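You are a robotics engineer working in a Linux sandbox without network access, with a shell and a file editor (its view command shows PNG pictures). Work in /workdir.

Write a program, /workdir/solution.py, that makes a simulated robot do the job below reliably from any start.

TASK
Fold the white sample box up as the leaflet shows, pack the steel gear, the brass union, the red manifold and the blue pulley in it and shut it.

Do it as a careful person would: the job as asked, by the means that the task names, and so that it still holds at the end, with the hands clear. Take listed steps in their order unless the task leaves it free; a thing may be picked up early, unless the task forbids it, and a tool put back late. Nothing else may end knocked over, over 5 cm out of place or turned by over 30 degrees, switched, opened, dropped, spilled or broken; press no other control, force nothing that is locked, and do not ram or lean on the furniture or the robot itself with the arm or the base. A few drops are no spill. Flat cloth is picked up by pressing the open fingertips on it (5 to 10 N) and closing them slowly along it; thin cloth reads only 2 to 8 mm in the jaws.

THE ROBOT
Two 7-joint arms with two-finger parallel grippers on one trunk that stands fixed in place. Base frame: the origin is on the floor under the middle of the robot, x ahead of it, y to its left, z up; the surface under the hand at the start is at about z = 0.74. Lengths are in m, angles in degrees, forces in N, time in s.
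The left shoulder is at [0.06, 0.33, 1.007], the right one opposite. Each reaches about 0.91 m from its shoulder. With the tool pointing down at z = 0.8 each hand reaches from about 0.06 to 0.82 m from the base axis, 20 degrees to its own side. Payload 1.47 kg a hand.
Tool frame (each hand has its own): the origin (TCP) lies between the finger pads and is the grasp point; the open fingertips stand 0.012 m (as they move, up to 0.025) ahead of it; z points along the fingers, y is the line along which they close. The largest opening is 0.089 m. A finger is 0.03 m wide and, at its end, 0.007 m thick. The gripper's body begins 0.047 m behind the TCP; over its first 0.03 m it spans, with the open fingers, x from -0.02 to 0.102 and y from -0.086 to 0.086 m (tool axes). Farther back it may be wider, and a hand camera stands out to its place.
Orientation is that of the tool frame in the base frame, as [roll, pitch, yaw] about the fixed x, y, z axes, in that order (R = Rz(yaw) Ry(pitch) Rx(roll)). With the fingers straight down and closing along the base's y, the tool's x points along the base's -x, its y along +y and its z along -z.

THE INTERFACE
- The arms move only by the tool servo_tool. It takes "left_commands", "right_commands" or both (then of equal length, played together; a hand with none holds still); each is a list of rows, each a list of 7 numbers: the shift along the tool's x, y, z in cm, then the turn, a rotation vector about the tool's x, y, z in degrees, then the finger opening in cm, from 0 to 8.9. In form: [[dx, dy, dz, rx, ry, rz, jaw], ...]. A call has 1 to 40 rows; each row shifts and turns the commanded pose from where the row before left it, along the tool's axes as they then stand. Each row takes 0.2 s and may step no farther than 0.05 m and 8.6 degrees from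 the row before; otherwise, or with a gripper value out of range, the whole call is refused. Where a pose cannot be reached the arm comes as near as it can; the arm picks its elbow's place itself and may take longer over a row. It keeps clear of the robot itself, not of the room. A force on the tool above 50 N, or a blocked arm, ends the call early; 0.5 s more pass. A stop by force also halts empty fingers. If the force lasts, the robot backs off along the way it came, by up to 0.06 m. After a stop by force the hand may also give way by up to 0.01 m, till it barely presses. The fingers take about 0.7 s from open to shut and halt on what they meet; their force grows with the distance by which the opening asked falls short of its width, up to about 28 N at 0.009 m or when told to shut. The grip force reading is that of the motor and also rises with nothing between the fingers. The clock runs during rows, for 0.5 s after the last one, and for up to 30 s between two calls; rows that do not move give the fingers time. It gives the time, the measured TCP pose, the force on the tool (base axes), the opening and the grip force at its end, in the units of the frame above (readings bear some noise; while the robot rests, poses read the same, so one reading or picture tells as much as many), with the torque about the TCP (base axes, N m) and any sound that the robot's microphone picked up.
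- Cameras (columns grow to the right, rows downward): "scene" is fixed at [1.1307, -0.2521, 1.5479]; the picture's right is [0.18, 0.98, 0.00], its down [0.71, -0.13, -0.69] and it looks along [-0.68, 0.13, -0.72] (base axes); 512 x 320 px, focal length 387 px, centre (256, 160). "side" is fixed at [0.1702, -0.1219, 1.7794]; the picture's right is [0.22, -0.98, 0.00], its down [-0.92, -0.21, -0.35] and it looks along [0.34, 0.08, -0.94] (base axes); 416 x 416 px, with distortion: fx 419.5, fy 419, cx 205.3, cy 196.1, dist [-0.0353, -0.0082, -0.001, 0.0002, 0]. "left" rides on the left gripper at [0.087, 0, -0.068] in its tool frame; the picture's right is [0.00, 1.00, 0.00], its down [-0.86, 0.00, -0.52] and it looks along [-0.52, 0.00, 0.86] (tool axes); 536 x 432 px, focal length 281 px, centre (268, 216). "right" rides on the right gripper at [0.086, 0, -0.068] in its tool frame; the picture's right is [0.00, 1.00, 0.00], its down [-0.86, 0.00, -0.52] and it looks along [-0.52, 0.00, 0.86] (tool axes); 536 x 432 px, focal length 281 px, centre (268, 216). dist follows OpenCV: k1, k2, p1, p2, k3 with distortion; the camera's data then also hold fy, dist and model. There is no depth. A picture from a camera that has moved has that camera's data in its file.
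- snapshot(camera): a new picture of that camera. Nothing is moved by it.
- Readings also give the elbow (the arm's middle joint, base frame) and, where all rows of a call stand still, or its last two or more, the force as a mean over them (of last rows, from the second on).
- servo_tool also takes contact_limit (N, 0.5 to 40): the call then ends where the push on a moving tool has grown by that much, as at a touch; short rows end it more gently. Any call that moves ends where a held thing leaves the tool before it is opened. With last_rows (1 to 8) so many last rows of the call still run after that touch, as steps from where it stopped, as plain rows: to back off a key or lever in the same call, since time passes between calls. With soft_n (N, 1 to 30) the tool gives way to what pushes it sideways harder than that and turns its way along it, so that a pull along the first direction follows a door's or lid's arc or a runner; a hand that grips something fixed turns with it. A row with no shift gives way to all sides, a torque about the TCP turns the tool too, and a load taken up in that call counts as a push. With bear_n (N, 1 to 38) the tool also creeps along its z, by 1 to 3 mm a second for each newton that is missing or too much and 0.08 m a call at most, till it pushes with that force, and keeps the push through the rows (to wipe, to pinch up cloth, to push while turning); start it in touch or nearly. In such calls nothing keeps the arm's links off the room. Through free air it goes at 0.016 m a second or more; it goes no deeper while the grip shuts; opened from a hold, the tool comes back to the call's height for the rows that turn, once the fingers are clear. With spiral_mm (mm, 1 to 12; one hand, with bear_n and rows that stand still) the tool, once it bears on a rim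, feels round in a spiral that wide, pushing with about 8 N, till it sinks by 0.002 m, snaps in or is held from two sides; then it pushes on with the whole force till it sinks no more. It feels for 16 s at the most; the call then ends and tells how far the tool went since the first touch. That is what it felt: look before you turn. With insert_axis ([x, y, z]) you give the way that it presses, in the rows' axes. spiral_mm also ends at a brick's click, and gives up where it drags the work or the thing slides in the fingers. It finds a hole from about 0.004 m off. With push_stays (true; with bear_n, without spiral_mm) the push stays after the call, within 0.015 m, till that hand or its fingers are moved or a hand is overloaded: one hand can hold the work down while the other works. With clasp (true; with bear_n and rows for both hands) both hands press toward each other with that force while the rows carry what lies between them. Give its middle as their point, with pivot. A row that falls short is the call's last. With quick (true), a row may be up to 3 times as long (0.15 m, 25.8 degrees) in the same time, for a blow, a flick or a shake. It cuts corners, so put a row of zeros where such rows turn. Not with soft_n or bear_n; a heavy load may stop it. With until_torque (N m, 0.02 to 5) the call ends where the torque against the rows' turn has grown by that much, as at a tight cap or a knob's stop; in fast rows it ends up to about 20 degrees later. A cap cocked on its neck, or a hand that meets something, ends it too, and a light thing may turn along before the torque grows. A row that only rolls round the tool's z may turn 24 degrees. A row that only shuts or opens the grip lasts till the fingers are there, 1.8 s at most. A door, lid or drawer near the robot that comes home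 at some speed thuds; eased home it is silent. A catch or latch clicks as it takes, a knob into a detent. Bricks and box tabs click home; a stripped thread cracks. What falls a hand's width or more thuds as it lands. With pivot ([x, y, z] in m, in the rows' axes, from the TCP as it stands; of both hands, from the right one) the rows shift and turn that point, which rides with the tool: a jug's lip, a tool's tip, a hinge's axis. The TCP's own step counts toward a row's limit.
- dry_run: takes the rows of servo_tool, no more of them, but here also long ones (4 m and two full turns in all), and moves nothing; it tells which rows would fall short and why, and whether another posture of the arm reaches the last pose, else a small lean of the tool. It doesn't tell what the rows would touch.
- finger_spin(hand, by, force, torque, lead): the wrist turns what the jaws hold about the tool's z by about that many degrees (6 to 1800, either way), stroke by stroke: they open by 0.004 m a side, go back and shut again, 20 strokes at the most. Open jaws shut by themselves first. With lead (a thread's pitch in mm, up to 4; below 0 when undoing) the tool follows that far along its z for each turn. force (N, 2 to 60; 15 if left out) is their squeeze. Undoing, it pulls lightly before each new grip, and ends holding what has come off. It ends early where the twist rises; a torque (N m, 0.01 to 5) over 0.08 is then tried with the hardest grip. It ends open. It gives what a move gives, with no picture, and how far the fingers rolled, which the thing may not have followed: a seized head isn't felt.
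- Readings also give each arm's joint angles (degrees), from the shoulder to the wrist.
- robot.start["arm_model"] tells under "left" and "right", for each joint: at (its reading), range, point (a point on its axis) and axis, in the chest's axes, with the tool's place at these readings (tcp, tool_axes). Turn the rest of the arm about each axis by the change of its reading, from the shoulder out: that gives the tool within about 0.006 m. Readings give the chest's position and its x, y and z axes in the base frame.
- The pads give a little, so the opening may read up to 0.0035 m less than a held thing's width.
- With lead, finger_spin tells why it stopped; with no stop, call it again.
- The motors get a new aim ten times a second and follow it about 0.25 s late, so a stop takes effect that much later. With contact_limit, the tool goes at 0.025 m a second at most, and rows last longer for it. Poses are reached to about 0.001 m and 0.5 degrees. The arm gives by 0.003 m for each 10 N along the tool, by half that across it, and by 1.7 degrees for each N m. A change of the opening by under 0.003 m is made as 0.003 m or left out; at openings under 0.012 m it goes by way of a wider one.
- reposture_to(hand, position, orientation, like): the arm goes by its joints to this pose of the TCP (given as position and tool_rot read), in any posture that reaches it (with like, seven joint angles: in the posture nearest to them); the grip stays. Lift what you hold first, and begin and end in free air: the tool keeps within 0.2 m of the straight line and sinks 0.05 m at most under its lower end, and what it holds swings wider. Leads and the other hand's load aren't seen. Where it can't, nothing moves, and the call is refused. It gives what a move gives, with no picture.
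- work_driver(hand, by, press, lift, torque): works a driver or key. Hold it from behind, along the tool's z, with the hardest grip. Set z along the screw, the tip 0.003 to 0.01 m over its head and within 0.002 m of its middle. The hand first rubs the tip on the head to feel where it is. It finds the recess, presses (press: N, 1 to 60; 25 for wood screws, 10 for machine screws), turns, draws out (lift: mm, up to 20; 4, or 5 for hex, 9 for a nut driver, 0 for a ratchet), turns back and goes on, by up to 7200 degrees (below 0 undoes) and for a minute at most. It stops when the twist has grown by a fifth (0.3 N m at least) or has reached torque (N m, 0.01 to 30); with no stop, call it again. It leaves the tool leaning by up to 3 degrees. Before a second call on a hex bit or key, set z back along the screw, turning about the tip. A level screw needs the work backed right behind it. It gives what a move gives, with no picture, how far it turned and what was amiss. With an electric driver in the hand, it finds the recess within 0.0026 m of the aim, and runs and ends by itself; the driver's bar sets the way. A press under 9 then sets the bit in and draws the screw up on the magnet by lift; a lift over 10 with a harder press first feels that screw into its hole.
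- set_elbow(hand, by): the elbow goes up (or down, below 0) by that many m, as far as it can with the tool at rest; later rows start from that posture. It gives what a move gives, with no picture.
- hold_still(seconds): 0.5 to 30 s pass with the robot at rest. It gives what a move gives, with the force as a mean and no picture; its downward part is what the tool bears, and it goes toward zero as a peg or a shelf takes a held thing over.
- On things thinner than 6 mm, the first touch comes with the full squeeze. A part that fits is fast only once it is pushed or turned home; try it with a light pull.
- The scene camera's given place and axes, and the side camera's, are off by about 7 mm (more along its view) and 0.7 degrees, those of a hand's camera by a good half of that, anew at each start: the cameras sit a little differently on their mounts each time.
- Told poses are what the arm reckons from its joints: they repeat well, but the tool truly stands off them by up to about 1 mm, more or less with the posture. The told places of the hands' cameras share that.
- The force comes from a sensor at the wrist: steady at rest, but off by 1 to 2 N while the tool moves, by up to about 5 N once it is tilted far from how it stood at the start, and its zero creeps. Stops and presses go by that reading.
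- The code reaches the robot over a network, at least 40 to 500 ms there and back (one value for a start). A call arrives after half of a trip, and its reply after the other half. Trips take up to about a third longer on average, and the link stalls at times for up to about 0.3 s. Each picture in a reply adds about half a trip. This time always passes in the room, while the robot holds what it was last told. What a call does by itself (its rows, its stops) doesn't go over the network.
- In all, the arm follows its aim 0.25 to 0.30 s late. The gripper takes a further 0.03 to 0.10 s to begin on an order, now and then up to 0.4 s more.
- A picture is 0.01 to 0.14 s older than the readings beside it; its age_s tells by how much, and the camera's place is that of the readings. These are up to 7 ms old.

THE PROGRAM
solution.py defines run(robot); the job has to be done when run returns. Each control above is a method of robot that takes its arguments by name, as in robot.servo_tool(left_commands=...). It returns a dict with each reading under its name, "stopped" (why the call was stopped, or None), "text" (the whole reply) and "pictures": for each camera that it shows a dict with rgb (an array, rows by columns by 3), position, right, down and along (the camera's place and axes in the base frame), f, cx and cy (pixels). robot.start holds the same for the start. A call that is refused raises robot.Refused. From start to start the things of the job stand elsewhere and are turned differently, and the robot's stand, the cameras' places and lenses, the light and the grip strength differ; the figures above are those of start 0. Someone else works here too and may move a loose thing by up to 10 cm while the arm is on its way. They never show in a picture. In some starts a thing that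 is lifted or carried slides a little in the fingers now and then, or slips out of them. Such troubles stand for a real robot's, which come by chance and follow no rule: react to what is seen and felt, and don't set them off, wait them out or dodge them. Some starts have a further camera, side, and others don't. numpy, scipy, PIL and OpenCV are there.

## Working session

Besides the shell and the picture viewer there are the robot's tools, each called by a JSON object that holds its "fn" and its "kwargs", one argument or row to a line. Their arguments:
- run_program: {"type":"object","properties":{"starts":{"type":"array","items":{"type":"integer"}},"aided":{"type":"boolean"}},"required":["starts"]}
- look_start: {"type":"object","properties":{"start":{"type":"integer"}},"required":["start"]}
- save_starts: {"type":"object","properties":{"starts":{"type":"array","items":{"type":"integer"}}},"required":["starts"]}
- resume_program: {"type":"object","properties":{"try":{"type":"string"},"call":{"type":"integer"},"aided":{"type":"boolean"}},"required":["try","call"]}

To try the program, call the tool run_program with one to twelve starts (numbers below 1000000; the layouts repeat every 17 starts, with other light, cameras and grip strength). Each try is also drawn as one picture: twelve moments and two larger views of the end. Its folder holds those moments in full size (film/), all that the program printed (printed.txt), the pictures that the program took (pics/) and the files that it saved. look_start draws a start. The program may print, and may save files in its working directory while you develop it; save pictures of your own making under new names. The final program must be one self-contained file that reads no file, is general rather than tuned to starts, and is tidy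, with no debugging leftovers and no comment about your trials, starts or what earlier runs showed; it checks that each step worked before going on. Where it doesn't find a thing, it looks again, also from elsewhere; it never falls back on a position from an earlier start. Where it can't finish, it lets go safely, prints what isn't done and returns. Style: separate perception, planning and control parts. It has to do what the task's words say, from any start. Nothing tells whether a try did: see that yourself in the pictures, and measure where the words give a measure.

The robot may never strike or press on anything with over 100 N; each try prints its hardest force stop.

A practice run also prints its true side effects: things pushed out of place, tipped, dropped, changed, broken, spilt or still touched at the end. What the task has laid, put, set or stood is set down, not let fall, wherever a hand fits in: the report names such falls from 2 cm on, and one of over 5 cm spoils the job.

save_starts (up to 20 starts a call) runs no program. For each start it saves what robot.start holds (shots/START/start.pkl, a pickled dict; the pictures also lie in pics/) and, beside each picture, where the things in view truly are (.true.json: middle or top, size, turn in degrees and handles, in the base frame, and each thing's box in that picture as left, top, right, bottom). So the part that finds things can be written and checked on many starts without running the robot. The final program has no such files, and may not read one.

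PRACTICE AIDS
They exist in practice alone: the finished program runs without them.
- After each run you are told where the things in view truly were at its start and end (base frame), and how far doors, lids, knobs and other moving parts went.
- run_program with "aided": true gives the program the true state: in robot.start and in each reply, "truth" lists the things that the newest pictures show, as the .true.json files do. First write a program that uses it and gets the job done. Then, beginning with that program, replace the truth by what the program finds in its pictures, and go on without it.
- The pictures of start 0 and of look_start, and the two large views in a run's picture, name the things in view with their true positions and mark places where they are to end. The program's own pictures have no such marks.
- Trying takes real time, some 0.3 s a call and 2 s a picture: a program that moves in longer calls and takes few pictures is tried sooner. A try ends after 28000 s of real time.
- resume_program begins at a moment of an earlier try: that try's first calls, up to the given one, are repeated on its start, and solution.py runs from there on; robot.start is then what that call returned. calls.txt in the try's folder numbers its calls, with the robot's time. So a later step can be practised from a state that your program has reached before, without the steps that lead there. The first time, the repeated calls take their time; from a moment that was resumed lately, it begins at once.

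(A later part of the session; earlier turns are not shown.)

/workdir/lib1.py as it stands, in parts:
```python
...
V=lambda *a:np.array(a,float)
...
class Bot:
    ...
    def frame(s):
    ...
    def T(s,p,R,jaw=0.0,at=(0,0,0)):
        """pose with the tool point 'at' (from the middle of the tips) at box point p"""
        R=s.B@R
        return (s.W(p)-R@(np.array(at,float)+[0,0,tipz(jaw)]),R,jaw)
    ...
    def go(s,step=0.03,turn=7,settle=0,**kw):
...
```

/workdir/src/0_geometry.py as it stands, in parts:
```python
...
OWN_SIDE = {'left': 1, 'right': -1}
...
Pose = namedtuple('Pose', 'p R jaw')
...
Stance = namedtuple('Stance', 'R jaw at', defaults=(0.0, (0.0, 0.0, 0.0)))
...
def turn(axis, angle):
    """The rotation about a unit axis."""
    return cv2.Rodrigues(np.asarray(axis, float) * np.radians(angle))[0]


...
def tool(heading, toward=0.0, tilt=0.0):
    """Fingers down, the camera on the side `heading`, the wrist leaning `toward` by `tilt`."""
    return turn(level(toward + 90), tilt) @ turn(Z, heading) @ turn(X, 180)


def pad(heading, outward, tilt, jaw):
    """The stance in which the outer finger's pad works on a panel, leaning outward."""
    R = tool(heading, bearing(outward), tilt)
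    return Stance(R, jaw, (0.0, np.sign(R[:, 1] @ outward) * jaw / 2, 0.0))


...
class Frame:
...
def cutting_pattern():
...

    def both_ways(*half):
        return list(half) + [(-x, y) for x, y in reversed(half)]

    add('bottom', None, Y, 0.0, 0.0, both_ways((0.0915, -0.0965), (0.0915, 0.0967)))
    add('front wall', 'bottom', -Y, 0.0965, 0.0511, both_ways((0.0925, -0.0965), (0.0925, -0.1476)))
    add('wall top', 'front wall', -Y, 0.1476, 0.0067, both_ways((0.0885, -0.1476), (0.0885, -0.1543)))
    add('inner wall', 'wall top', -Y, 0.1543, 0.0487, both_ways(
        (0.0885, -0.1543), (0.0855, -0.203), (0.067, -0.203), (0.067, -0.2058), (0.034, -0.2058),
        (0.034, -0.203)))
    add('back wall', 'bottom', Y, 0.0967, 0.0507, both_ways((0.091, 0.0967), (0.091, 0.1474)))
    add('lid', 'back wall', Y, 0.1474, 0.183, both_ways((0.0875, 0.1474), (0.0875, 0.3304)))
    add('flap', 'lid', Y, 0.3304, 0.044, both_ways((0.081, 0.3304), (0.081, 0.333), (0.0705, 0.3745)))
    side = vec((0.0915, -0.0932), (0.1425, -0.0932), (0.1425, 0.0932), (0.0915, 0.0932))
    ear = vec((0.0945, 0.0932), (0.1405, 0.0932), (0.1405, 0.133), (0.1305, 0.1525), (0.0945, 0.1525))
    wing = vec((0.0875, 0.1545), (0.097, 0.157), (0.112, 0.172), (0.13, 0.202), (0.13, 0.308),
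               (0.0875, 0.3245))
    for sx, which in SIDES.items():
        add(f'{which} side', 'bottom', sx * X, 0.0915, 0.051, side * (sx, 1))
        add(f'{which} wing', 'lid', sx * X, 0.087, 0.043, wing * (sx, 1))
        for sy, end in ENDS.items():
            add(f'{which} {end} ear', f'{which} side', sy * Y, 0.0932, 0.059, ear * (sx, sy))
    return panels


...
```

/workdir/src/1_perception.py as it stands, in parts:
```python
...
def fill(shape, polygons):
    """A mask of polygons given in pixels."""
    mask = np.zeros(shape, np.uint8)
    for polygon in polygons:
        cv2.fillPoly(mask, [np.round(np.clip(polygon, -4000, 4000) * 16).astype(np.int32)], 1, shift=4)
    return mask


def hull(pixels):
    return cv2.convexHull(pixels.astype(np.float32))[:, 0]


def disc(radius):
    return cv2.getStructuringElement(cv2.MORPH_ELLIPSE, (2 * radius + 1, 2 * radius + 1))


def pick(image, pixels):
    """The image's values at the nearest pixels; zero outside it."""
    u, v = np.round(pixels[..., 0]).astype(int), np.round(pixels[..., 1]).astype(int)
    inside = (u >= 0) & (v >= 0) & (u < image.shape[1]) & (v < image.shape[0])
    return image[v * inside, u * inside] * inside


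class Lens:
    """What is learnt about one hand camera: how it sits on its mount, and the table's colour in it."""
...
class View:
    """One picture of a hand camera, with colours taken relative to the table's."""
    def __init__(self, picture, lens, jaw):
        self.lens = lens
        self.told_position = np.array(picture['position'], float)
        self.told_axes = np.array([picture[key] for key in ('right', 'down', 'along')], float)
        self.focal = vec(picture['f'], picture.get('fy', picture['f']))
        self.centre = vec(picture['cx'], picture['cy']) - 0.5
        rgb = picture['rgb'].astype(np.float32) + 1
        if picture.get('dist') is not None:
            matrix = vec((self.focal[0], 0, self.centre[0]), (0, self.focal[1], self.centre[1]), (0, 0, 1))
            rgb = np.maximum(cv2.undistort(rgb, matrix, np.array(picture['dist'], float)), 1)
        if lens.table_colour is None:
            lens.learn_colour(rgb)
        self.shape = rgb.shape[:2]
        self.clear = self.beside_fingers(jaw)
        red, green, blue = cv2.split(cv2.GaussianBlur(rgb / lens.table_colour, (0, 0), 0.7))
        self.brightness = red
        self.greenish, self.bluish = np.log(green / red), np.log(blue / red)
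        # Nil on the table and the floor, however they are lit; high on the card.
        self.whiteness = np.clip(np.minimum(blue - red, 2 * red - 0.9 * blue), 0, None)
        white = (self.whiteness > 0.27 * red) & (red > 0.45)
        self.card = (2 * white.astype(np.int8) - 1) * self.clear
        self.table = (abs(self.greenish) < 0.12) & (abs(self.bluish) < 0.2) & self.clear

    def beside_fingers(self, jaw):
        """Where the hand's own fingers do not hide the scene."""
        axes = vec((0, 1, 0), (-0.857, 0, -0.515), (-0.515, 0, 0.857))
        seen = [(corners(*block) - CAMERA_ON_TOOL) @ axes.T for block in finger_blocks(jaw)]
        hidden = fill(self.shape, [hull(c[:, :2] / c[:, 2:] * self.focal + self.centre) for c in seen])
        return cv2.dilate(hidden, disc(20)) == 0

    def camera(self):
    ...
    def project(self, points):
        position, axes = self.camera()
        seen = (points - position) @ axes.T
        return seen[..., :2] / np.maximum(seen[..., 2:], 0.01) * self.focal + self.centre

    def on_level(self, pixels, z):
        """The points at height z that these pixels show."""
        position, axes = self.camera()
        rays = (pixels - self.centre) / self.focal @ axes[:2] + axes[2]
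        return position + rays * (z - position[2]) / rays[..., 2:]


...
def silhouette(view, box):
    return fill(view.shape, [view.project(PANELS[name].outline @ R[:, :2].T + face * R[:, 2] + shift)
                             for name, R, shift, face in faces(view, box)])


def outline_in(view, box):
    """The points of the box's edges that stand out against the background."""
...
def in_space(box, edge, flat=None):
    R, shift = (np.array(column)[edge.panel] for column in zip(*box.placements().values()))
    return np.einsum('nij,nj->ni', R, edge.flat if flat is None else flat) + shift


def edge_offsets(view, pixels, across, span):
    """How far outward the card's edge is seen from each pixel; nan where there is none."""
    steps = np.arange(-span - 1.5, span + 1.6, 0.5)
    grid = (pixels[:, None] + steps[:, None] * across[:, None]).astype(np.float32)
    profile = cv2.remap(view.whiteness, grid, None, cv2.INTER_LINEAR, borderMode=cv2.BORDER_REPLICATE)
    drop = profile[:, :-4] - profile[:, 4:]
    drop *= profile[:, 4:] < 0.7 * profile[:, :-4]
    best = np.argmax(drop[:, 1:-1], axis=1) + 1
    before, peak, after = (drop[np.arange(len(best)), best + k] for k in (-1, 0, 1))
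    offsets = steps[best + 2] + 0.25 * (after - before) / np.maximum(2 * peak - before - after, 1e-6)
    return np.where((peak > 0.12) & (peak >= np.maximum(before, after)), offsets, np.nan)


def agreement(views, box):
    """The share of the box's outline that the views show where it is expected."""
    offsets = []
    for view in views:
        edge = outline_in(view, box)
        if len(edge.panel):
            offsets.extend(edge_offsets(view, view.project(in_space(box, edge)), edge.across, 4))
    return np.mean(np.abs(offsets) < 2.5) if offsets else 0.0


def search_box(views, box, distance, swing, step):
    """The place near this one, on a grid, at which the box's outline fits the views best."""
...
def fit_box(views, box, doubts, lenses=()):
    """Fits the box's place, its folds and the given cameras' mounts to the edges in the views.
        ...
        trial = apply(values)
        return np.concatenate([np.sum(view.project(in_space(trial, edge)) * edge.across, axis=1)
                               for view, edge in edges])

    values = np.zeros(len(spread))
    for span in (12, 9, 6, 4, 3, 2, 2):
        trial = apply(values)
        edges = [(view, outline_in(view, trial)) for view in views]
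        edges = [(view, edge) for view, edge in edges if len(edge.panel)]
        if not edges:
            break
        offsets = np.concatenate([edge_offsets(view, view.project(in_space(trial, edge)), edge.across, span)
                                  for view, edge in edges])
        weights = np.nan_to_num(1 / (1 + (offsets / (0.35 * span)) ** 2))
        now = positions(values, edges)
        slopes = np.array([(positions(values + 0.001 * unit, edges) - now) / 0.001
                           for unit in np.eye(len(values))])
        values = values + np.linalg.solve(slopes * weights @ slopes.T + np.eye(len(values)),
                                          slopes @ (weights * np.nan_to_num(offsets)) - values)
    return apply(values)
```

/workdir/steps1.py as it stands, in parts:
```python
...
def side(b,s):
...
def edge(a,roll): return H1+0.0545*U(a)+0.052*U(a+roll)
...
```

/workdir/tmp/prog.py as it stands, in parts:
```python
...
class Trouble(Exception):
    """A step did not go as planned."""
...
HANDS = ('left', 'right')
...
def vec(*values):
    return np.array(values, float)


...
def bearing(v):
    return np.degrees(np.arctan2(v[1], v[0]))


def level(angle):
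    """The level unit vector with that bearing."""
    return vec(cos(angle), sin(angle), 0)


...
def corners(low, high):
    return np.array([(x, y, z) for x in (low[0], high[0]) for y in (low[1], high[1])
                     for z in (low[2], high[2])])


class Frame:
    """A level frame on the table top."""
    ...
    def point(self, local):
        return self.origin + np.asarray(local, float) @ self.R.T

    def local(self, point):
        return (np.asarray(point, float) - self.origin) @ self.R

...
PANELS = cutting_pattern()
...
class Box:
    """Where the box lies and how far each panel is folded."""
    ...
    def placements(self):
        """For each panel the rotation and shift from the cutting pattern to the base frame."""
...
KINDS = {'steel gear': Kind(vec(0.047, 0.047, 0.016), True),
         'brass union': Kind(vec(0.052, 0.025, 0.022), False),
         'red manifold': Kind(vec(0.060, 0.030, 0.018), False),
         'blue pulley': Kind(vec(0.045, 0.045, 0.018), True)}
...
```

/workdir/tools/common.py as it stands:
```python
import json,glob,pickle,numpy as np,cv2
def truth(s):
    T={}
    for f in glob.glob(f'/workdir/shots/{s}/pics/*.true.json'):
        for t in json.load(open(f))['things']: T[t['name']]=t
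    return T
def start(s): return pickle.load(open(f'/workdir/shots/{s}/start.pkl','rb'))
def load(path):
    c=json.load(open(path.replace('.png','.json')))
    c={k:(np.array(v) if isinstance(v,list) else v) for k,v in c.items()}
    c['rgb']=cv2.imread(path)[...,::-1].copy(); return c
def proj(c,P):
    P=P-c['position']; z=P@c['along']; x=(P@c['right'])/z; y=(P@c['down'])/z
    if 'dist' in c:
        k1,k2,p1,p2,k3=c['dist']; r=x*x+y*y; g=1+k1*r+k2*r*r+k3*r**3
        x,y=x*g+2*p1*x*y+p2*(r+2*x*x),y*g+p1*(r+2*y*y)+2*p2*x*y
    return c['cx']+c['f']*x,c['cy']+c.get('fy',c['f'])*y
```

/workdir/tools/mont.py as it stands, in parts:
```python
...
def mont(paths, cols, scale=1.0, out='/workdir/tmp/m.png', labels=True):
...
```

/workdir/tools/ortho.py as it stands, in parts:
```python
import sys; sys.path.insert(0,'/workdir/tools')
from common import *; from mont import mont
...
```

View /workdir/tmp/m.png

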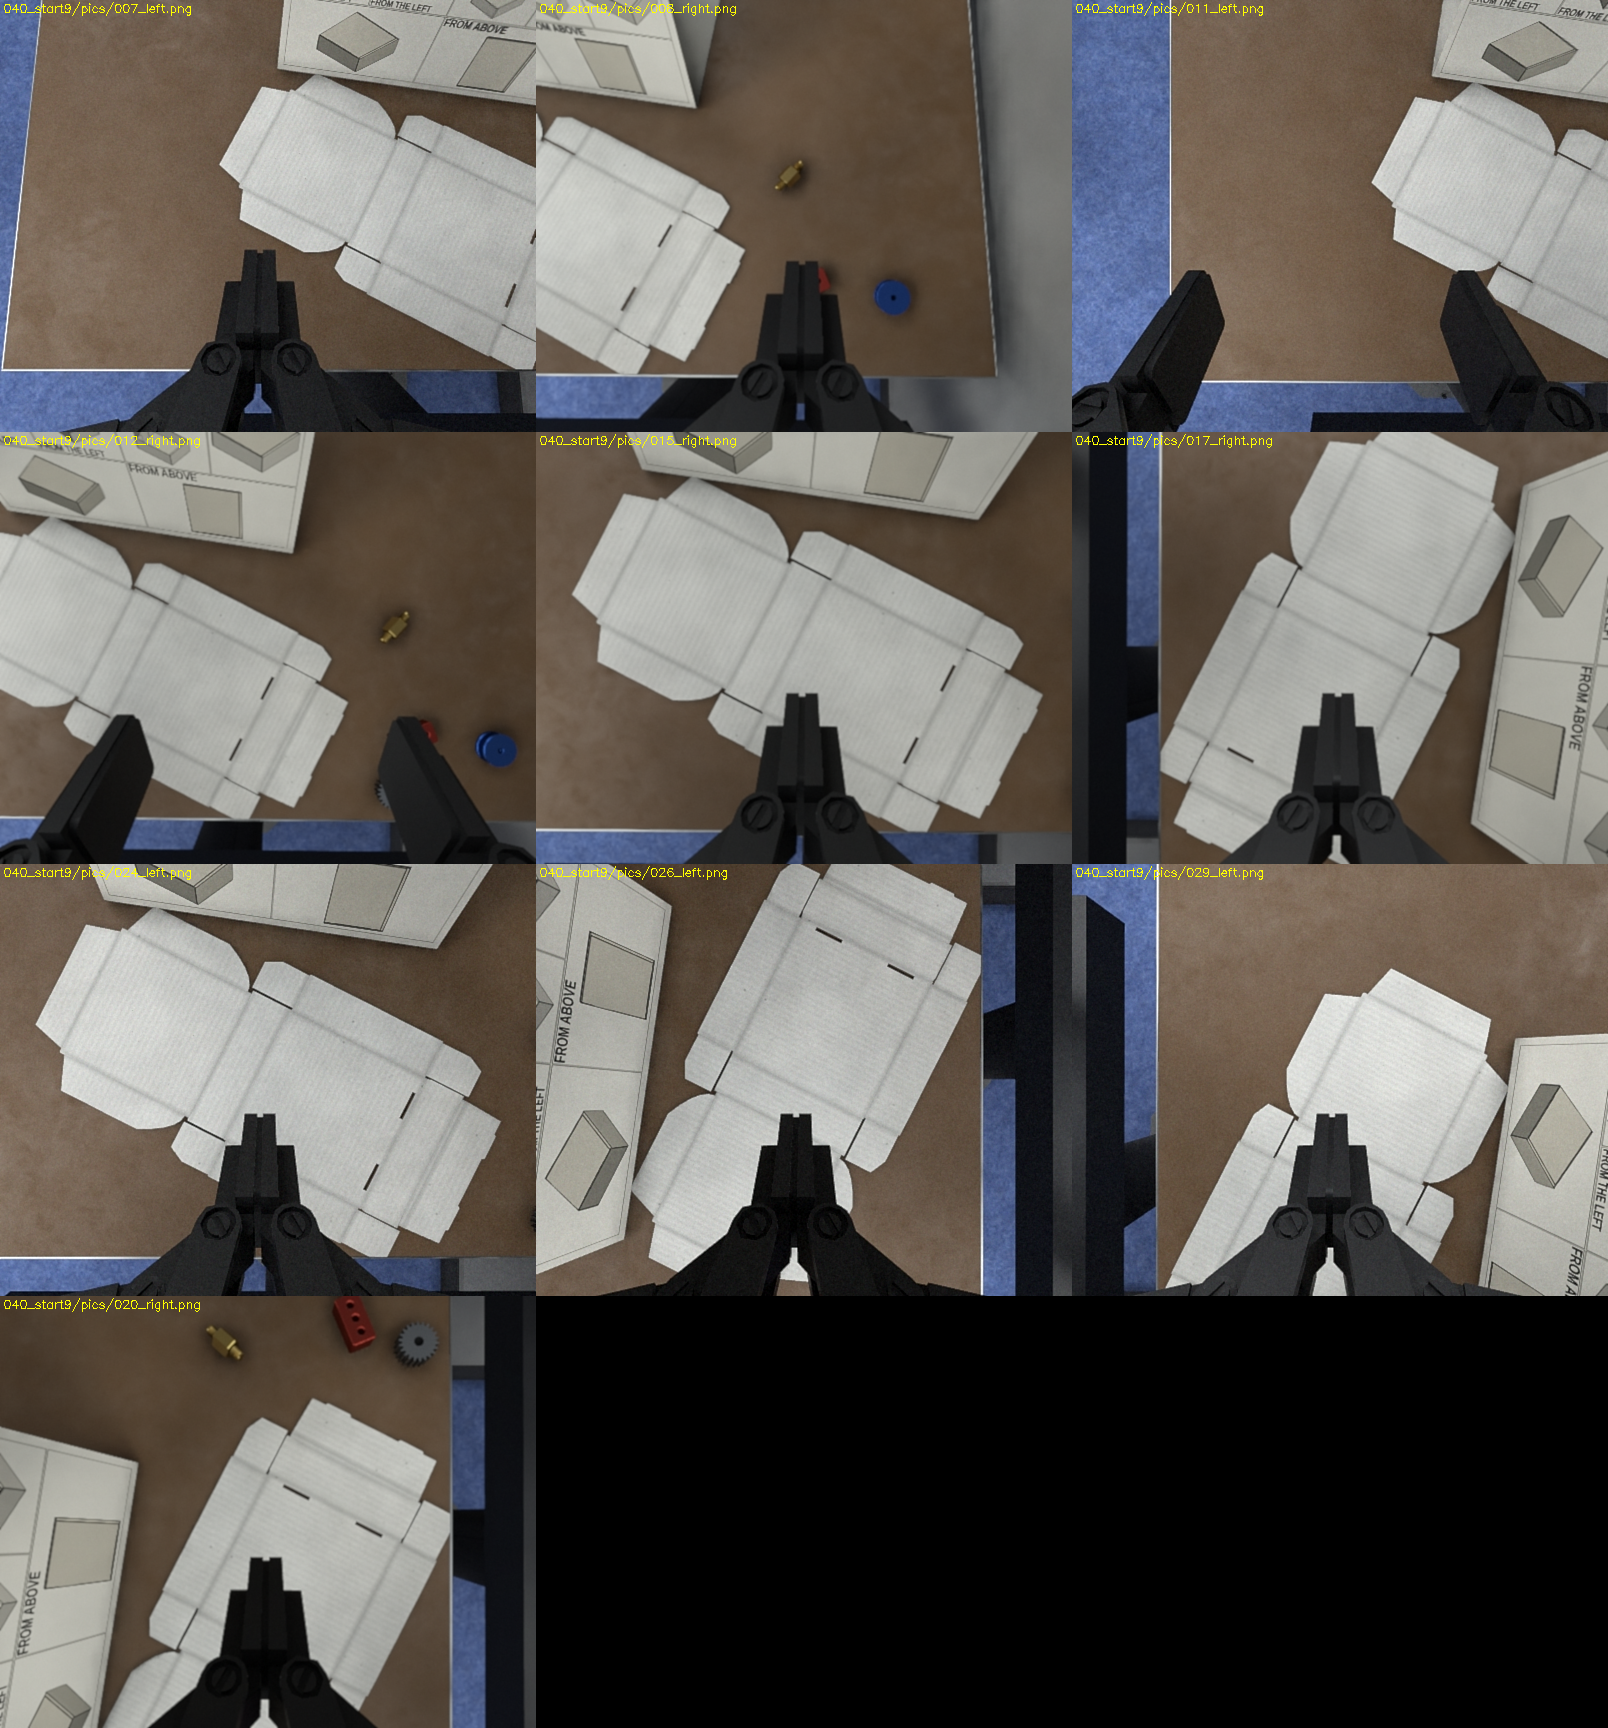

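```bash
cd /workdir; python3 - <<'E'
p='src/1_perception.py'; s=open(p).read()
s=s.replace('''    steps = np.arange(-span - 1.5''','''    if not len(pixels):
        return np.zeros(0)
    steps = np.arange(-span - 1.5''')
s=s.replace('''        if len(edge.panel):
            offsets.extend(edge_offsets(view, view.project(in_space(box, edge)), edge.across, 4))
''','''        offsets.extend(edge_offsets(view, view.project(in_space(box, edge)), edge.across, 4))
''')
s=s.replace('''        edges = [(view, edge) for view, edge in edges if len(edge.panel)]
        if not edges:
            break
''','')
s+='''

# ----- The table and the parts ------------------------------------------------

class Table:
    """The outline of the table top, and the ground that tall things such as the leaflet take up."""

    CELL = 0.004
    CORNER = vec(0.1, -0.8)

    def __init__(self, views, box):
        cells = np.stack(np.meshgrid(np.arange(230), np.arange(400)), axis=-1)
        points = self.in_base(cells, box.frame.origin[2])
        bare = np.any([pick(view.table, view.project(points)) for view in views], axis=0)
        bare = cv2.morphologyEx(bare.astype(np.uint8), cv2.MORPH_OPEN, disc(2))
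        _, labels, stats, _ = cv2.connectedComponentsWithStats(bare)
        bare &= (stats[:, cv2.CC_STAT_AREA] * self.CELL ** 2 > 0.004)[labels]
        if not bare.any():
            raise Trouble('the table is not to be seen')
        outline = hull(cells[bare > 0])
        top = fill(bare.shape, [outline])
        blank = fill(bare.shape, [self.in_cells(PANELS[name].outline @ R[:, :2].T + shift)
                                  for name, (R, shift) in box.placements().items()])
        taken = cv2.morphologyEx(top & ~bare & ~cv2.dilate(blank, disc(1)) & 1, cv2.MORPH_OPEN, disc(10))
        self.outline = self.in_base(outline, 0)[:, :2].astype(np.float32)
        self.ends = {'right': self.outline[:, 1].min(), 'left': self.outline[:, 1].max()}
        self.edge_distances, self.room_distances = self.signed_distances(top), self.signed_distances(1 - taken)
        self.taken = self.in_base(cells[(taken > 0) & (self.room_distances > -0.006)], 0)[::3]

    def in_base(self, cells, z):
        return np.concatenate([cells * self.CELL + self.CORNER, np.full((*cells.shape[:-1], 1), z)], axis=-1)

    def in_cells(self, points):
        return (points[..., :2] - self.CORNER) / self.CELL

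    def signed_distances(self, mask):
        inside, outside = (cv2.distanceTransform(m, cv2.DIST_L2, 5) for m in (mask, 1 - mask))
        return np.clip((inside - outside + 0.5 - mask) * self.CELL, -1, 1)

    def inside(self, points):
        """How far the points lie inside the table's edge."""
        return pick(self.edge_distances + 1, self.in_cells(points)) - 1

    def room(self, points):
        """How far the points lie from anything tall."""
        return pick(self.room_distances, self.in_cells(points))


Part = namedtuple('Part', 'name frame fit')


def part_hull(name):
    """Points round a part that lies at the origin."""
    (length, width, height), is_round = KINDS[name]
    if is_round:
        return np.array([level(a) * width / 2 + Z * z for a in range(0, 360, 20) for z in (0, height)])
    return corners(vec(-length / 2, -width / 2, 0), vec(length / 2, width / 2, height))


def coloured_like(view, name, box):
    """The pixels that have the part's colour."""
    green, blue = view.greenish, view.bluish
    if name == 'red manifold':
        mask = green < -0.3
    elif name == 'blue pulley':
        mask = blue > 0.95
    elif name == 'brass union':
        mask = (blue - 2 * green < -0.25) & (green > -0.2)
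    else:
        mask = (blue > 0.25) & (blue < 0.85) & (green > 0.1) & (green < 0.45)
        mask &= cv2.dilate(silhouette(view, box), disc(3)) == 0
    return (mask & view.clear).astype(np.uint8)


def find_part(view, name, box, table):
    """The part where this view shows it whole, with how well it fits (0 to 1), or None."""
    rows, columns = np.indices(view.shape)
    height, ground = KINDS[name].size[2], box.frame.origin[2]
    points = view.on_level(np.stack([columns, rows], axis=-1), ground + height / 2)
    mask = coloured_like(view, name, box) & (table.inside(points) > 0) & (table.room(points) > 0)
    mask = cv2.morphologyEx(cv2.morphologyEx(mask, cv2.MORPH_CLOSE, disc(2)), cv2.MORPH_OPEN, disc(2))
    whole = cv2.erode(view.clear.astype(np.uint8), disc(2), borderValue=0)
    best = None
    for contour in cv2.findContours(mask, cv2.RETR_EXTERNAL, cv2.CHAIN_APPROX_NONE)[0]:
        if len(contour) < 25 or not pick(whole, contour[:, 0]).all():
            continue
        blob = fill(view.shape, [contour[:, 0]]) > 0
        x, y, _ = points[blob].mean(axis=0)
        fits = []
        yaws = np.arange(0, 180, 180 if KINDS[name].is_round else 5)
        for yaw in yaws:
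            shape = fill(view.shape, [hull(view.project(Frame(x, y, yaw, ground).point(part_hull(name))))]) > 0
            fits.append((shape & blob).sum() / (shape | blob).sum())
        if max(fits) > (best.fit if best else 0.4):
            yaw = bearing(np.exp(20 * np.array(fits)) @ [level(2 * yaw) for yaw in yaws]) / 2
            best = Part(name, Frame(x, y, yaw, ground), max(fits))
    return best
'''
open(p,'w').write(s)
E
cat src/[0-9]_*.py > tmp/prog.py
cat > tools/dv.py <<'E'
import sys,time; sys.path[:0]=['/workdir/tools','/workdir/tmp']
from common import *; from prog import *; from mont import mont
np.set_printoptions(precision=2,suppress=True,linewidth=200)
def draw(v,rgb,box,k=2):
    im=np.ascontiguousarray(rgb[...,::-1]); im[~v.clear]//=2; im=cv2.resize(im,None,fx=k,fy=k,interpolation=cv2.INTER_CUBIC)
    e=outline_in(v,box); p=v.project(in_space(box,e)); o=edge_offsets(v,p,e.across,3)
    for q,d in zip(p,o): cv2.circle(im,tuple(np.round(((q+0.5)*k-0.5)*16).astype(int)),int(11*k),(0,200,0) if abs(d)<1 else (0,0,255),-1,cv2.LINE_AA,4)
    return im
def tmap(t):
    im=np.dstack([(t.room_distances<0)*255,(t.edge_distances>0)*120,(t.edge_distances>0)*160]).astype('u1'); return np.ascontiguousarray(im.transpose(1,0,2)[::-1,::-1])
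E
cat > tmp/a.py <<'E'
import sys; sys.path[:0]=['tools']
from dv import *
ims=[]
for s in (4,5,9,15):
    L={h:Lens() for h in HANDS}; V=[];P=[]
    for k,f in enumerate(sorted(glob.glob(f'runs/040_start{s}/pics/0*_left.png')+glob.glob(f'runs/040_start{s}/pics/0*_right.png'))[2:]):
        p=load(f); P.append(p); V.append(View(p,L['left' if 'left' in f else 'right'],0.089 if k in (2,3) else 0))
    b=search_box([V[4],V[7]],Box(Frame(0.52,0.05,0)),0.2,60,0.01); b=fit_box(V,b,{},list(L.values())); T=truth(s)
    t=Table(V,b); ims.append(tmap(t)); print(s,t.ends,t.outline[:,0].min(),b.frame.origin*1000,b.frame.yaw,T['white sample box']['centre'])
    for n in KINDS:
        print('  ',n,[(k,*((q.frame.origin-T[n]['centre'])[:2]*1000).round(1).tolist(),round(float((q.frame.yaw-T[n]['yaw']+90)%180-90))*(not KINDS[n].is_round),round(float(q.fit),2)) for k,v in enumerate(V) if (q:=find_part(v,n,b,t))])
    if s==9: ims2=[draw(V[k],P[k]['rgb'],b,1) for k in (3,7)]
mont(ims+ims2,3,0.8)
E
python3 tmp/a.py
```

```text
4 {'right': np.float32(-0.51199996), 'left': np.float32(0.716)} 0.30400002 [445.9  -32.42 740.  ] 20.91282684206028 [0.446, -0.032, 0.741]
   steel gear [(4, -0.6, -1.8, 0, 0.84), (6, -0.7, -1.5, 0, 0.87), (7, -0.9, -1.8, 0, 0.8)]
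   brass union [(1, -0.6, -0.3, 5, 0.44), (3, -0.0, 0.0, 8, 0.55), (6, -1.1, 0.1, 13, 0.57)]
   red manifold [(1, 0.9, -0.1, 1, 0.92), (3, 0.6, 0.5, 0, 0.92)]
   blue pulley [(6, 0.4, -0.3, 0, 0.94)]
5 {'right': np.float32(-0.464), 'left': np.float32(0.7640001)} 0.356 [558.06  53.18 740.  ] -25.97907320762487 [0.559, 0.054, 0.741]
   steel gear [(1, 6.3, 2.6, 0, 0.77), (6, 1.2, -1.4, 0, 0.82), (7, 1.3, -3.1, 0, 0.75)]
   brass union [(1, 0.5, 0.9, -9, 0.44), (6, -0.2, 0.5, 6, 0.53)]
   red manifold [(1, -0.3, 1.5, 1, 0.88), (3, -0.8, 1.7, 0, 0.87), (4, -0.4, 1.4, -1, 0.86)]
   blue pulley [(1, 0.2, 0.6, 0, 0.93), (6, -1.2, 0.3, 0, 0.91)]
9 {'right': np.float32(-0.564), 'left': np.float32(0.6640001)} 0.256 [440.46   4.82 740.  ] -26.831925398431117 [0.441, 0.005, 0.741]
   steel gear [(6, -1.0, -2.9, 0, 0.8)]
   brass union [(1, 0.4, -0.4, -1, 0.5), (3, 1.6, 0.6, -4, 0.52), (6, 1.9, 1.2, -7, 0.54)]
   red manifold []
   blue pulley [(1, 6.8, -7.3, 0, 0.51)]
15 {'right': np.float32(-0.464), 'left': np.float32(0.7640001)} 0.252 [416.27  52.69 740.  ] -24.1973701355335 [0.417, 0.053, 0.741]
   steel gear [(1, 3.7, 2.5, 0, 0.82), (3, 0.4, 105.1, 0, 0.5), (6, 0.9, -0.6, 0, 0.85)]
   brass union [(1, -1.1, 0.4, -2, 0.46), (3, -1.6, 0.2, 0, 0.41), (4, -0.9, 0.2, -13, 0.49), (6, -1.3, 0.4, -1, 0.48)]
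   red manifold [(1, -0.4, 0.3, 0, 0.92), (3, -0.7, 0.3, 0, 0.93), (6, -1.0, -0.8, 0, 0.92)]
   blue pulley [(1, -0.2, 1.4, 0, 0.88), (6, -0.4, 0.2, 0, 0.93)]
```

View /workdir/tmp/m.png

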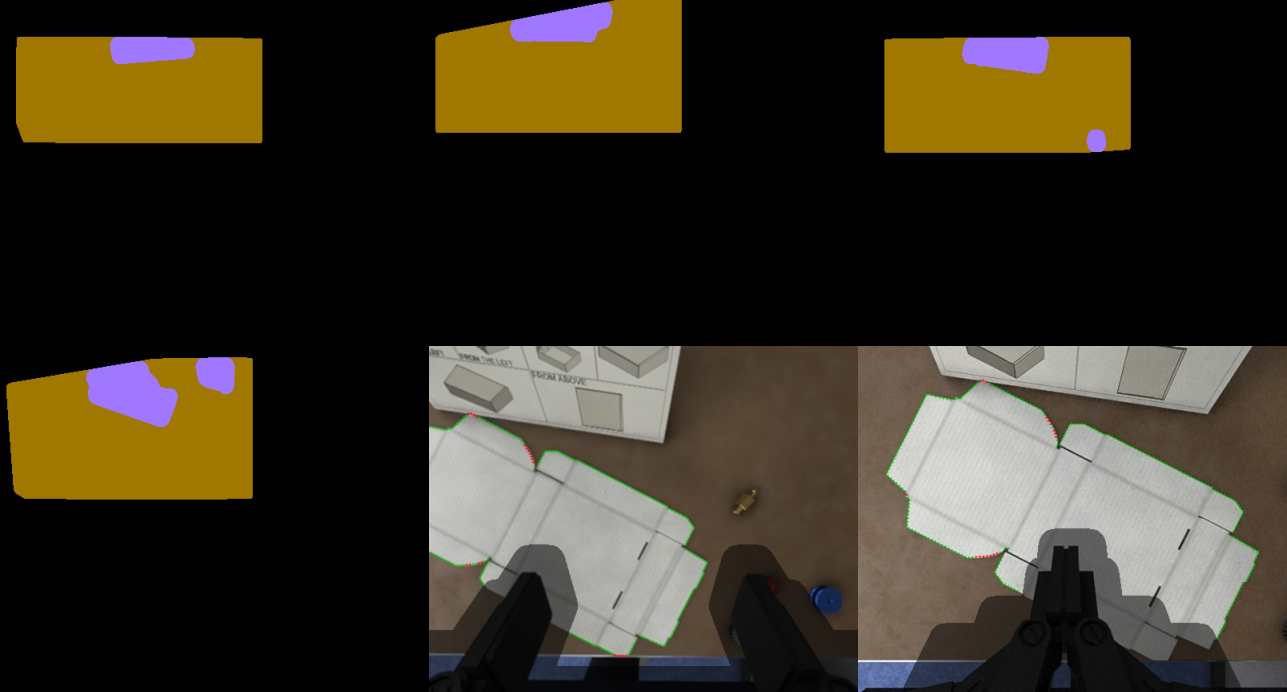

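```bash
cd /workdir; python3 - <<'E'
p='src/1_perception.py'; s=open(p).read()
s=s.replace('''        self.clear = self.beside_fingers(jaw)
''','')
s=s.replace('''        self.card = (2 * white.astype(np.int8) - 1) * self.clear
        self.table = (abs(self.greenish) < 0.12) & (abs(self.bluish) < 0.2) & self.clear
''','''        brown = (abs(self.greenish) < 0.12) & (abs(self.bluish) < 0.2)
        self.clear = self.beside_fingers(jaw, dark=(red < 0.9) & ~brown)
        self.card = (2 * white.astype(np.int8) - 1) * self.clear
        self.table = brown & self.clear
''')
s=s.replace("def beside_fingers(self, jaw):","def beside_fingers(self, jaw, dark):")
s=s.replace('''        hidden = fill(self.shape, [hull(c[:, :2] / c[:, 2:] * self.focal + self.centre) for c in seen])
        return cv2.dilate(hidden, disc(20)) == 0
''','''        zone = fill(self.shape, [hull(c[:, :2] / c[:, 2:] * self.focal + self.centre) for c in seen])
        hidden = cv2.morphologyEx(cv2.dilate(zone, disc(25)) & dark, cv2.MORPH_OPEN, disc(3))
        return cv2.dilate(cv2.morphologyEx(hidden, cv2.MORPH_CLOSE, disc(6)), disc(4)) == 0
''')
s=s.replace('''        bare = np.any([pick(view.table, view.project(points)) for view in views], axis=0)
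''','''        bare = np.any([pick(view.table, view.project(points)) for view in views], axis=0)
        white = np.any([pick(view.card, view.project(points)) > 0 for view in views], axis=0)
''')
s=s.replace('''        taken = cv2.morphologyEx(top & ~bare & ~cv2.dilate(blank, disc(1)) & 1, cv2.MORPH_OPEN, disc(10))
''','''        taken = top & cv2.dilate(white.astype(np.uint8), disc(3)) & ~bare & ~cv2.dilate(blank, disc(1))
        taken &= cv2.dilate(cv2.morphologyEx(taken, cv2.MORPH_OPEN, disc(10)), disc(5))
''')
open(p,'w').write(s)
E
cat src/[0-9]_*.py > tmp/prog.py
cat > tmp/b.py <<'E'
import sys; sys.path[:0]=['tools']
from dv import *
# mean offset of the seen edge from the model, per rim point
acc={}
for s in (4,5,9,15):
    L={h:Lens() for h in HANDS}; V=[]
    for k,f in enumerate(sorted(glob.glob(f'runs/040_start{s}/pics/0*_left.png')+glob.glob(f'runs/040_start{s}/pics/0*_right.png'))[2:]):
        V.append(View(load(f),L['left' if 'left' in f else 'right'],0.089 if k in (2,3) else 0))
    b=search_box([V[4],V[7]],Box(Frame(0.52,0.05,0)),0.2,60,0.01); b=fit_box(V,b,{},list(L.values()))
    for v in V:
        e=outline_in(v,b); p=v.project(in_space(b,e)); o=edge_offsets(v,p,e.across,4); q=b.frame.local(v.on_level(p+o[:,None]*e.across,0.743))
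        for i,f,n,qq in zip(e.panel,e.flat,e.outward,q):
            if np.isfinite(qq[0]): acc.setdefault((list(PANELS)[i].replace('far ','').replace('near ',''),round(abs(f[0])*1000,1),round(f[1]*1000,1)),[]).append((qq-f)@n*1000)
for n in dict.fromkeys(k[0] for k in acc):
    print(n,' '.join(f'({k[1]:.0f},{k[2]:.0f}):{np.median(v):.1f}' for k,v in sorted(acc.items(),key=lambda kv:(kv[0][2],kv[0][1])) if k[0]==n and len(v)>5 and (n!='side' or k[2]%5<1.5)))
E
python3 tmp/b.py; python3 tmp/a.py | cut -c1-200
```

```text
lid (88,150):0.4 (88,327):0.4 (84,330):1.5
flap (80,336):0.9 (79,342):0.8 (77,348):0.7 (76,354):0.6 (74,360):0.5 (73,366):0.3 (71,372):0.1 (0,374):-0.3 (6,374):-0.2 (12,374):-0.2 (18,374):-0.2 (24,374):-0.3 (31,374):-0.3 (37,374):-0.2 (43,374):-0.2 (49,374):-0.3 (55,374):-0.3 (61,374):-0.2 (67,374):-0.3
side (142,-84):0.1 (142,-54):0.1 (142,-24):0.1 (142,0):0.1 (142,6):0.1 (142,30):0.0 (142,36):-0.1 (142,60):0.0 (142,66):0.0 (142,90):-0.0
wing (90,155):0.0 (99,159):0.3 (103,163):1.2 (106,166):1.3 (110,170):1.0 (114,174):1.0 (116,180):1.3 (120,184):1.5 (122,190):1.1 (126,194):0.7 (128,200):0.3 (130,205):0.0 (130,211):0.0 (130,217):0.1 (130,223):0.0 (130,228):0.1 (130,234):0.0 (130,240):0.0 (130,246):0.1 (130,252):-0.1 (130,258):0.0 (130,264):-0.0 (130,270):-0.0 (130,276):0.0 (130,282):0.1 (130,287):-0.0 (130,293):-0.0 (130,299):-0.0 (130,305):0.1 (127,309):0.1 (122,311):0.1 (117,313):0.2 (111,315):0.2 (106,317):0.3 (101,319):0.3 (96,321):0.3 (90,324):0.3
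back ear (140,96):0.5 (140,102):0.1 (140,107):0.1 (140,113):0.1 (140,119):0.1 (140,124):0.1 (140,130):0.1 (139,135):-0.0 (137,140):0.0 (134,145):0.1 (94,150):-0.0 (132,150):0.1 (104,152):0.3 (110,152):0.2 (116,152):0.3 (122,152):0.2 (128,152):0.2
front ear (98,-152):0.1 (104,-152):-0.0 (110,-152):-0.0 (116,-152):0.0 (122,-152):-0.0 (128,-152):-0.0 (132,-150):0.1 (134,-145):0.0 (137,-140):-0.1 (139,-135):-0.1 (140,-130):0.2 (140,-124):0.2 (140,-119):0.2 (140,-113):0.2 (140,-107):0.3 (140,-102):0.1 (140,-96):0.1
front wall (90,-148):-0.5
inner wall (37,-206):-0.0 (42,-206):-0.0 (48,-206):0.0 (53,-206):0.0 (59,-206):-0.0 (64,-206):-0.1 (0,-203):-0.3 (6,-203):-0.2 (12,-203):-0.2 (18,-203):-0.2 (25,-203):-0.2 (31,-203):-0.3 (70,-203):-0.2 (76,-203):-0.2 (82,-203):-0.2 (86,-200):0.5 (86,-194):0.5 (86,-188):0.5 (87,-182):0.5 (87,-176):0.5 (88,-170):0.5 (88,-163):0.4 (88,-157):0.4
back wall (88,147):2.2
wall top 
4 {'right': np.float32(-0.51199996), 'left': np.float32(0.716)} 0.30400002 [445.91 -32.42 740.  ] 20.901664113299937 [0.446, -0.032, 0.741]
   steel gear [(1, -0.9, -1.5, 0, 0.81), (4, -0.7, -1.9, 0, 0.84), (6, -0.7, -1.5, 0, 0.87), (7, -1.0, -1.8, 0, 0.8)]
   brass union [(1, -0.6, -0.4, 5, 0.44), (3, -0.1, -0.1, 8, 0.55), (6, -1.2, 0.0, 13, 0.57)]
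   red manifold [(1, 0.8, -0.2, 1, 0.92), (3, 0.5, 0.4, 0, 0.92)]
   blue pulley [(6, 0.4, -0.3, 0, 0.94)]
5 {'right': np.float32(-0.464), 'left': np.float32(0.7640001)} 0.356 [558.1   53.21 740.  ] -25.979060566191514 [0.559, 0.054, 0.741]
   steel gear [(1, 6.0, 2.3, 0, 0.77), (6, 1.6, -1.3, 0, 0.82), (7, 1.3, -3.1, 0, 0.75)]
   brass union [(1, 0.5, 0.8, -8, 0.44), (6, -0.1, 0.4, 6, 0.53)]
   red manifold [(1, -0.4, 1.4, 1, 0.88), (3, -1.2, 1.5, -1, 0.87), (4, -0.8, 1.1, -1, 0.86)]
   blue pulley [(1, 0.2, 0.6, 0, 0.93), (6, -1.2, 0.2, 0, 0.92)]
9 {'right': np.float32(-0.564), 'left': np.float32(0.6640001)} 0.256 [440.38   4.78 740.  ] -26.85456291105885 [0.441, 0.005, 0.741]
   steel gear [(6, -1.0, -2.9, 0, 0.8)]
   brass union [(1, 0.4, -0.5, -1, 0.5), (3, 1.6, 0.6, -3, 0.52), (6, 1.9, 1.2, -6, 0.53)]
   red manifold []
   blue pulley []
15 {'right': np.float32(-0.464), 'left': np.float32(0.7640001)} 0.252 [416.24  52.69 740.  ] -24.20466575936535 [0.417, 0.053, 0.741]
   steel gear [(1, 3.7, 2.4, 0, 0.82), (3, 3.9, 2.9, 0, 0.82), (6, 1.0, -0.6, 0, 0.85)]
   brass union [(1, -1.0, 0.4, -2, 0.46), (3, -1.5, 0.2, 0, 0.41), (4, -0.8, 0.2, -13, 0.49), (6, -1.3, 0.4, -1, 0.48)]
   red manifold [(1, -0.4, 0.3, 0, 0.92), (3, -0.7, 0.3, 0, 0.93), (6, -1.0, -0.7, 0, 0.92)]
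   blue pulley [(1, -0.2, 1.4, 0, 0.88), (6, -0.3, 0.1, 0, 0.93)]
```

```bash
cd /workdir; python3 - <<'E'
p='src/0_geometry.py'; s=open(p).read()
s=s.replace('''    wing = vec((0.0875, 0.1545), (0.097, 0.157), (0.112, 0.172), (0.13, 0.202), (0.13, 0.308),
               (0.0875, 0.3245))''','''    wing = vec((0.0875, 0.1545), (0.097, 0.157), (0.1128, 0.171), (0.1215, 0.185), (0.13, 0.202),
               (0.13, 0.308), (0.0875, 0.3248))''')
s=s.replace("both_ways((0.081, 0.3304), (0.081, 0.333), (0.0705, 0.3745))","both_ways((0.0825, 0.3304), (0.0705, 0.3743))")
s=s.replace("(0.0885, -0.1543), (0.0855, -0.203), (0.067, -0.203), (0.067, -0.2058), (0.034, -0.2058),\n        (0.034, -0.203)))","(0.0888, -0.1543), (0.086, -0.2028), (0.067, -0.2028), (0.067, -0.2058), (0.034, -0.2058),\n        (0.034, -0.2028)))")
open(p,'w').write(s)
E
cat > src/2_planning.py <<'E'


# =============================================================================
# Planning
# =============================================================================

class Chain:
    """One arm's joints, to foresee what it can reach and where its elbow will go."""

    def __init__(self, hand, model, chest):
        self.side = OWN_SIDE[hand]
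        self.start, self.limits = np.array(model['at']), np.array(model['range'])
        self.points, self.tcp = model['point'] + chest, model['tcp'] + chest
        self.axes = model['axis'] / np.linalg.norm(model['axis'], axis=1, keepdims=True)
        self.R = Rotation.from_matrix(np.transpose(model['tool_axes'])).as_matrix()
        self.shoulder = self.points[0]

    def forward(self, joints):
        """Each joint's point and axis, and the TCP's position and orientation."""
        R, shift, points, axes = np.eye(3), np.zeros(3), [], []
        for point, axis, change in zip(self.points, self.axes, joints - self.start):
            points.append(R @ point + shift)
            axes.append(R @ axis)
            R = R @ turn(axis, change)
            shift = points[-1] - R @ point
        return np.array(points), np.array(axes), R @ self.tcp + shift, R @ self.R

    def step(self, joints, pose, swivel=0.0):
        """The least joint motion toward a pose, as the servo makes it, with an inward swivel of the elbow."""
        points, axes, p, R = self.forward(joints)
        jacobian = np.vstack([np.cross(axes, p - points).T, axes.T])
        error = np.concatenate([pose.p - p, cv2.Rodrigues(pose.R @ R.T)[0][:, 0]])
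        change = np.degrees(jacobian.T @ np.linalg.solve(jacobian @ jacobian.T + 1e-5 * np.eye(6), error))
        if swivel:
            idle = np.linalg.svd(jacobian)[2][-1]
            elbow_motion = idle[:3] @ np.cross(axes[:3], points[3] - points[:3])
            change += idle * swivel * np.sign(-self.side * elbow_motion[1])
        return joints + change

    def swivelled(self, joints, amount):
        """The posture at the same tool pose with the elbow swung inward (outward, below 0)."""
        pose = Pose(*self.forward(joints)[2:], 0.0)
        for _ in range(int(abs(amount) / 5)):
            joints = self.step(joints, pose, 5 * np.sign(amount))
        return self.step(joints, pose)

    def outermost(self, joints):
        """How far the elbow and the bulge of the forearm stand out to the arm's own side."""
        points, axes, _, _ = self.forward(joints)
        elbow, wrist = self.side * points[[3, 4], 1]
        return max(max(elbow, (elbow + wrist) / 2) + 0.09 * abs(axes[3, 1]) + 0.05, wrist + 0.09)

    def follow(self, joints, poses):
        """The postures that the servo goes through along these poses."""
        postures = []
        for pose in poses:
            joints = self.step(self.step(joints, pose), pose)
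            postures.append(joints)
        return postures

    def slack(self, joints):
        """Degrees left to the nearest joint limit."""
        return min(np.min(joints - self.limits[:, 0]), np.min(self.limits[:, 1] - joints))

    def stretch(self, pose):
        """How much farther the wrist would have to go than it comfortably does."""
        return np.linalg.norm(pose.p - 0.247 * pose.R[:, 2] - self.shoulder) - 0.705
E
cat src/[0-9]_*.py > tmp/prog.py
cat > tmp/a.py <<'E'
import sys; sys.path[:0]=['tools']
from dv import *
d=start(5); C=Chain('right',d['arm_model']['right'],np.array(d['chest position']))
def solve(pose,hd):
    q=vec(20.4,22.2,12.1,123.3,-7.8,35.5,41.0); _,_,p,R=C.forward(q)
    for t in np.linspace(0,1,25): q=C.follow(q,[Pose(p+(pose.p-p)*t,tool(hd*t) if t<1 else pose.R,0)]*(1 if t<1 else 4))[-1]
    return q
for x in (0.39,0.44,0.505):
  F=Frame(x,0.03,0); print('x',x)
  for n,pt,st,hd in (('near side',(-0.155,-0.03,0.003),pad(-90,-X,12,0.05),-90),('near pry',(-0.155,0.02,0.003),pad(-90,-X,8,0.05),-90),('near ear',(-0.145,-0.125,0.016),Stance(tool(-90)),-90),('near ear0',(-0.145,-0.125,0.016),Stance(tool(0)),0),('tongue',(0,-0.21,0.003),pad(0,-Y,20,0.05),0),('look',(-0.06,-0.13,0.21),Stance(tool(-90)),-90),('wing hold',(-0.03,0.215,0.003),Stance(tool(180,-110,25)),180),('part',(0.29-x,-0.35,0.003),Stance(tool(0)),0)):
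    q=solve(F.pose(pt,st),hd); q=C.swivelled(q,-30)
    print('  %-10s'%n,' | '.join('%.3f %3.0f j7 %4.0f'%(C.outermost(k),C.slack(k),k[6]) for k in [C.swivelled(q,a) for a in (0,20,40,60,80,100)]),C.swivelled(q,60).round())
E
python3 tmp/a.py
```

```text
x 0.39
  near side  0.360  -8 j7  183 | 0.356  -6 j7  181 | 0.352  -4 j7  179 | 0.348  -1 j7  176 | 0.343   2 j7  173 | 0.337   5 j7  170 [ 78.   6. -17. 151. -27.  20. 176.]
  near pry   0.329  -2 j7  177 | 0.321   3 j7  172 | 0.313   7 j7  168 | 0.305  12 j7  163 | 0.296  18 j7  157 | 0.286  24 j7  151 [ 83.  13. -18. 141.  -8.  24. 163.]
  near ear   0.432  17 j7  143 | 0.424  17 j7  139 | 0.415  18 j7  136 | 0.405  18 j7  131 | 0.393  18 j7  126 | 0.376  19 j7  120 [ 18. -11.  37. 163.  15.  26. 131.]
  near ear0  0.428  17 j7   51 | 0.420  17 j7   48 | 0.411  18 j7   44 | 0.399  18 j7   39 | 0.385  18 j7   33 | 0.365  19 j7   26 [ 12. -11.  44. 163.  18.  26.  39.]
  tongue     0.450  28 j7  -20 | 0.444  29 j7  -21 | 0.439  29 j7  -22 | 0.435  29 j7  -23 | 0.430  29 j7  -24 | 0.424  29 j7  -26 [ 25.   4.  -2. 152.  50.  24. -23.]
  look       0.494  43 j7  131 | 0.475  43 j7  127 | 0.454  43 j7  122 | 0.428  44 j7  116 | 0.395  44 j7  110 | 0.352  45 j7  102 [  2. -27.  33. 137.  16.  67. 116.]
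  wing hold  0.318  64 j7  -71 | 0.303  70 j7  -76 | 0.287  74 j7  -82 | 0.273  73 j7  -91 | 0.260  71 j7 -101 | 0.248  63 j7 -112 [ 38.  41.  22. 108. -39.  11. -91.]
  part       0.499   4 j7   12 | 0.480   4 j7    6 | 0.461   4 j7   -1 | 0.444   4 j7   -8 | 0.428   5 j7  -15 | 0.409   6 j7  -22 [-11. -20.  20. 177.  17.  23.  -8.]
x 0.44
  near side  0.361  -1 j7  176 | 0.354   3 j7  172 | 0.346   6 j7  169 | 0.338  11 j7  164 | 0.329  16 j7  159 | 0.317  23 j7  152 [ 78.  10. -23. 147. -20.  19. 164.]
  near pry   0.331   5 j7  170 | 0.320  11 j7  164 | 0.309  16 j7  159 | 0.298  22 j7  153 | 0.286  29 j7  146 | 0.271  36 j7  139 [ 80.  17. -20. 136.  -3.  24. 153.]
  near ear   0.419  24 j7  136 | 0.416  24 j7  135 | 0.413  24 j7  134 | 0.409  24 j7  132 | 0.405  24 j7  130 | 0.397  24 j7  127 [ 14.  -3.  31. 157.   4.  26. 132.]
  near ear0  0.417  24 j7   45 | 0.414  24 j7   44 | 0.411  24 j7   43 | 0.406  24 j7   41 | 0.400  24 j7   38 | 0.388  24 j7   34 [  4.  -4.  42. 157.   6.  26.  41.]
  tongue     0.480  36 j7   -8 | 0.463  37 j7  -14 | 0.449  37 j7  -17 | 0.436  38 j7  -20 | 0.423  38 j7  -23 | 0.410  39 j7  -26 [ 13.  10.   6. 143.  44.  26. -20.]
  look       0.474  48 j7  127 | 0.461  50 j7  124 | 0.447  50 j7  121 | 0.429  50 j7  117 | 0.406  50 j7  113 | 0.374  51 j7  106 [  1. -17.  32. 131.  10.  64. 117.]
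  wing hold  0.327  59 j7  -80 | 0.313  65 j7  -85 | 0.298  70 j7  -92 | 0.283  73 j7 -100 | 0.268  65 j7 -110 | 0.254  54 j7 -121 [  33.   45.   25.  102.  -34.   14. -100.]
  part       0.499   4 j7   12 | 0.480   4 j7    6 | 0.461   4 j7   -1 | 0.444   4 j7   -8 | 0.428   5 j7  -15 | 0.409   6 j7  -22 [-11. -20.  20. 177.  17.  23.  -8.]
x 0.505
  near side  0.358  10 j7  165 | 0.346  15 j7  160 | 0.333  20 j7  155 | 0.320  27 j7  148 | 0.305  35 j7  140 | 0.287  42 j7  132 [ 75.  16. -26. 139.  -8.  19. 148.]
  near pry   0.331  14 j7  161 | 0.316  20 j7  155 | 0.301  27 j7  148 | 0.286  34 j7  141 | 0.269  41 j7  134 | 0.250  49 j7  126 [ 75.  22. -22. 128.   4.  26. 141.]
  near ear   0.413  34 j7  131 | 0.407  34 j7  129 | 0.402  34 j7  128 | 0.396  34 j7  126 | 0.389  34 j7  123 | 0.380  34 j7  120 [ 56.   5. -17. 147.   3.  28. 126.]
  near ear0  0.420  34 j7   44 | 0.413  34 j7   41 | 0.407  34 j7   39 | 0.402  34 j7   38 | 0.396  34 j7   36 | 0.389  34 j7   33 [ 42.   5.  -4. 147.   1.  28.  38.]
  tongue     0.506  49 j7    4 | 0.482  49 j7   -4 | 0.460  50 j7  -11 | 0.440  50 j7  -16 | 0.420  51 j7  -20 | 0.398  52 j7  -24 [  8.  19.   8. 131.  35.  30. -16.]
  look       0.445  53 j7  122 | 0.441  54 j7  121 | 0.437  55 j7  120 | 0.432  56 j7  119 | 0.426  58 j7  117 | 0.416  60 j7  115 [  2.  -5.  28. 120.   3.  64. 119.]
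  wing hold  0.330  52 j7  -92 | 0.319  59 j7  -97 | 0.305  63 j7 -103 | 0.289  63 j7 -112 | 0.274  54 j7 -121 | 0.258  44 j7 -131 [  30.   51.   26.   92.  -29.   19. -112.]
  part       0.499   4 j7   12 | 0.480   4 j7    6 | 0.461   4 j7   -1 | 0.444   4 j7   -8 | 0.428   5 j7  -15 | 0.409   6 j7  -22 [-11. -20.  20. 177.  17.  23.  -8.]
```

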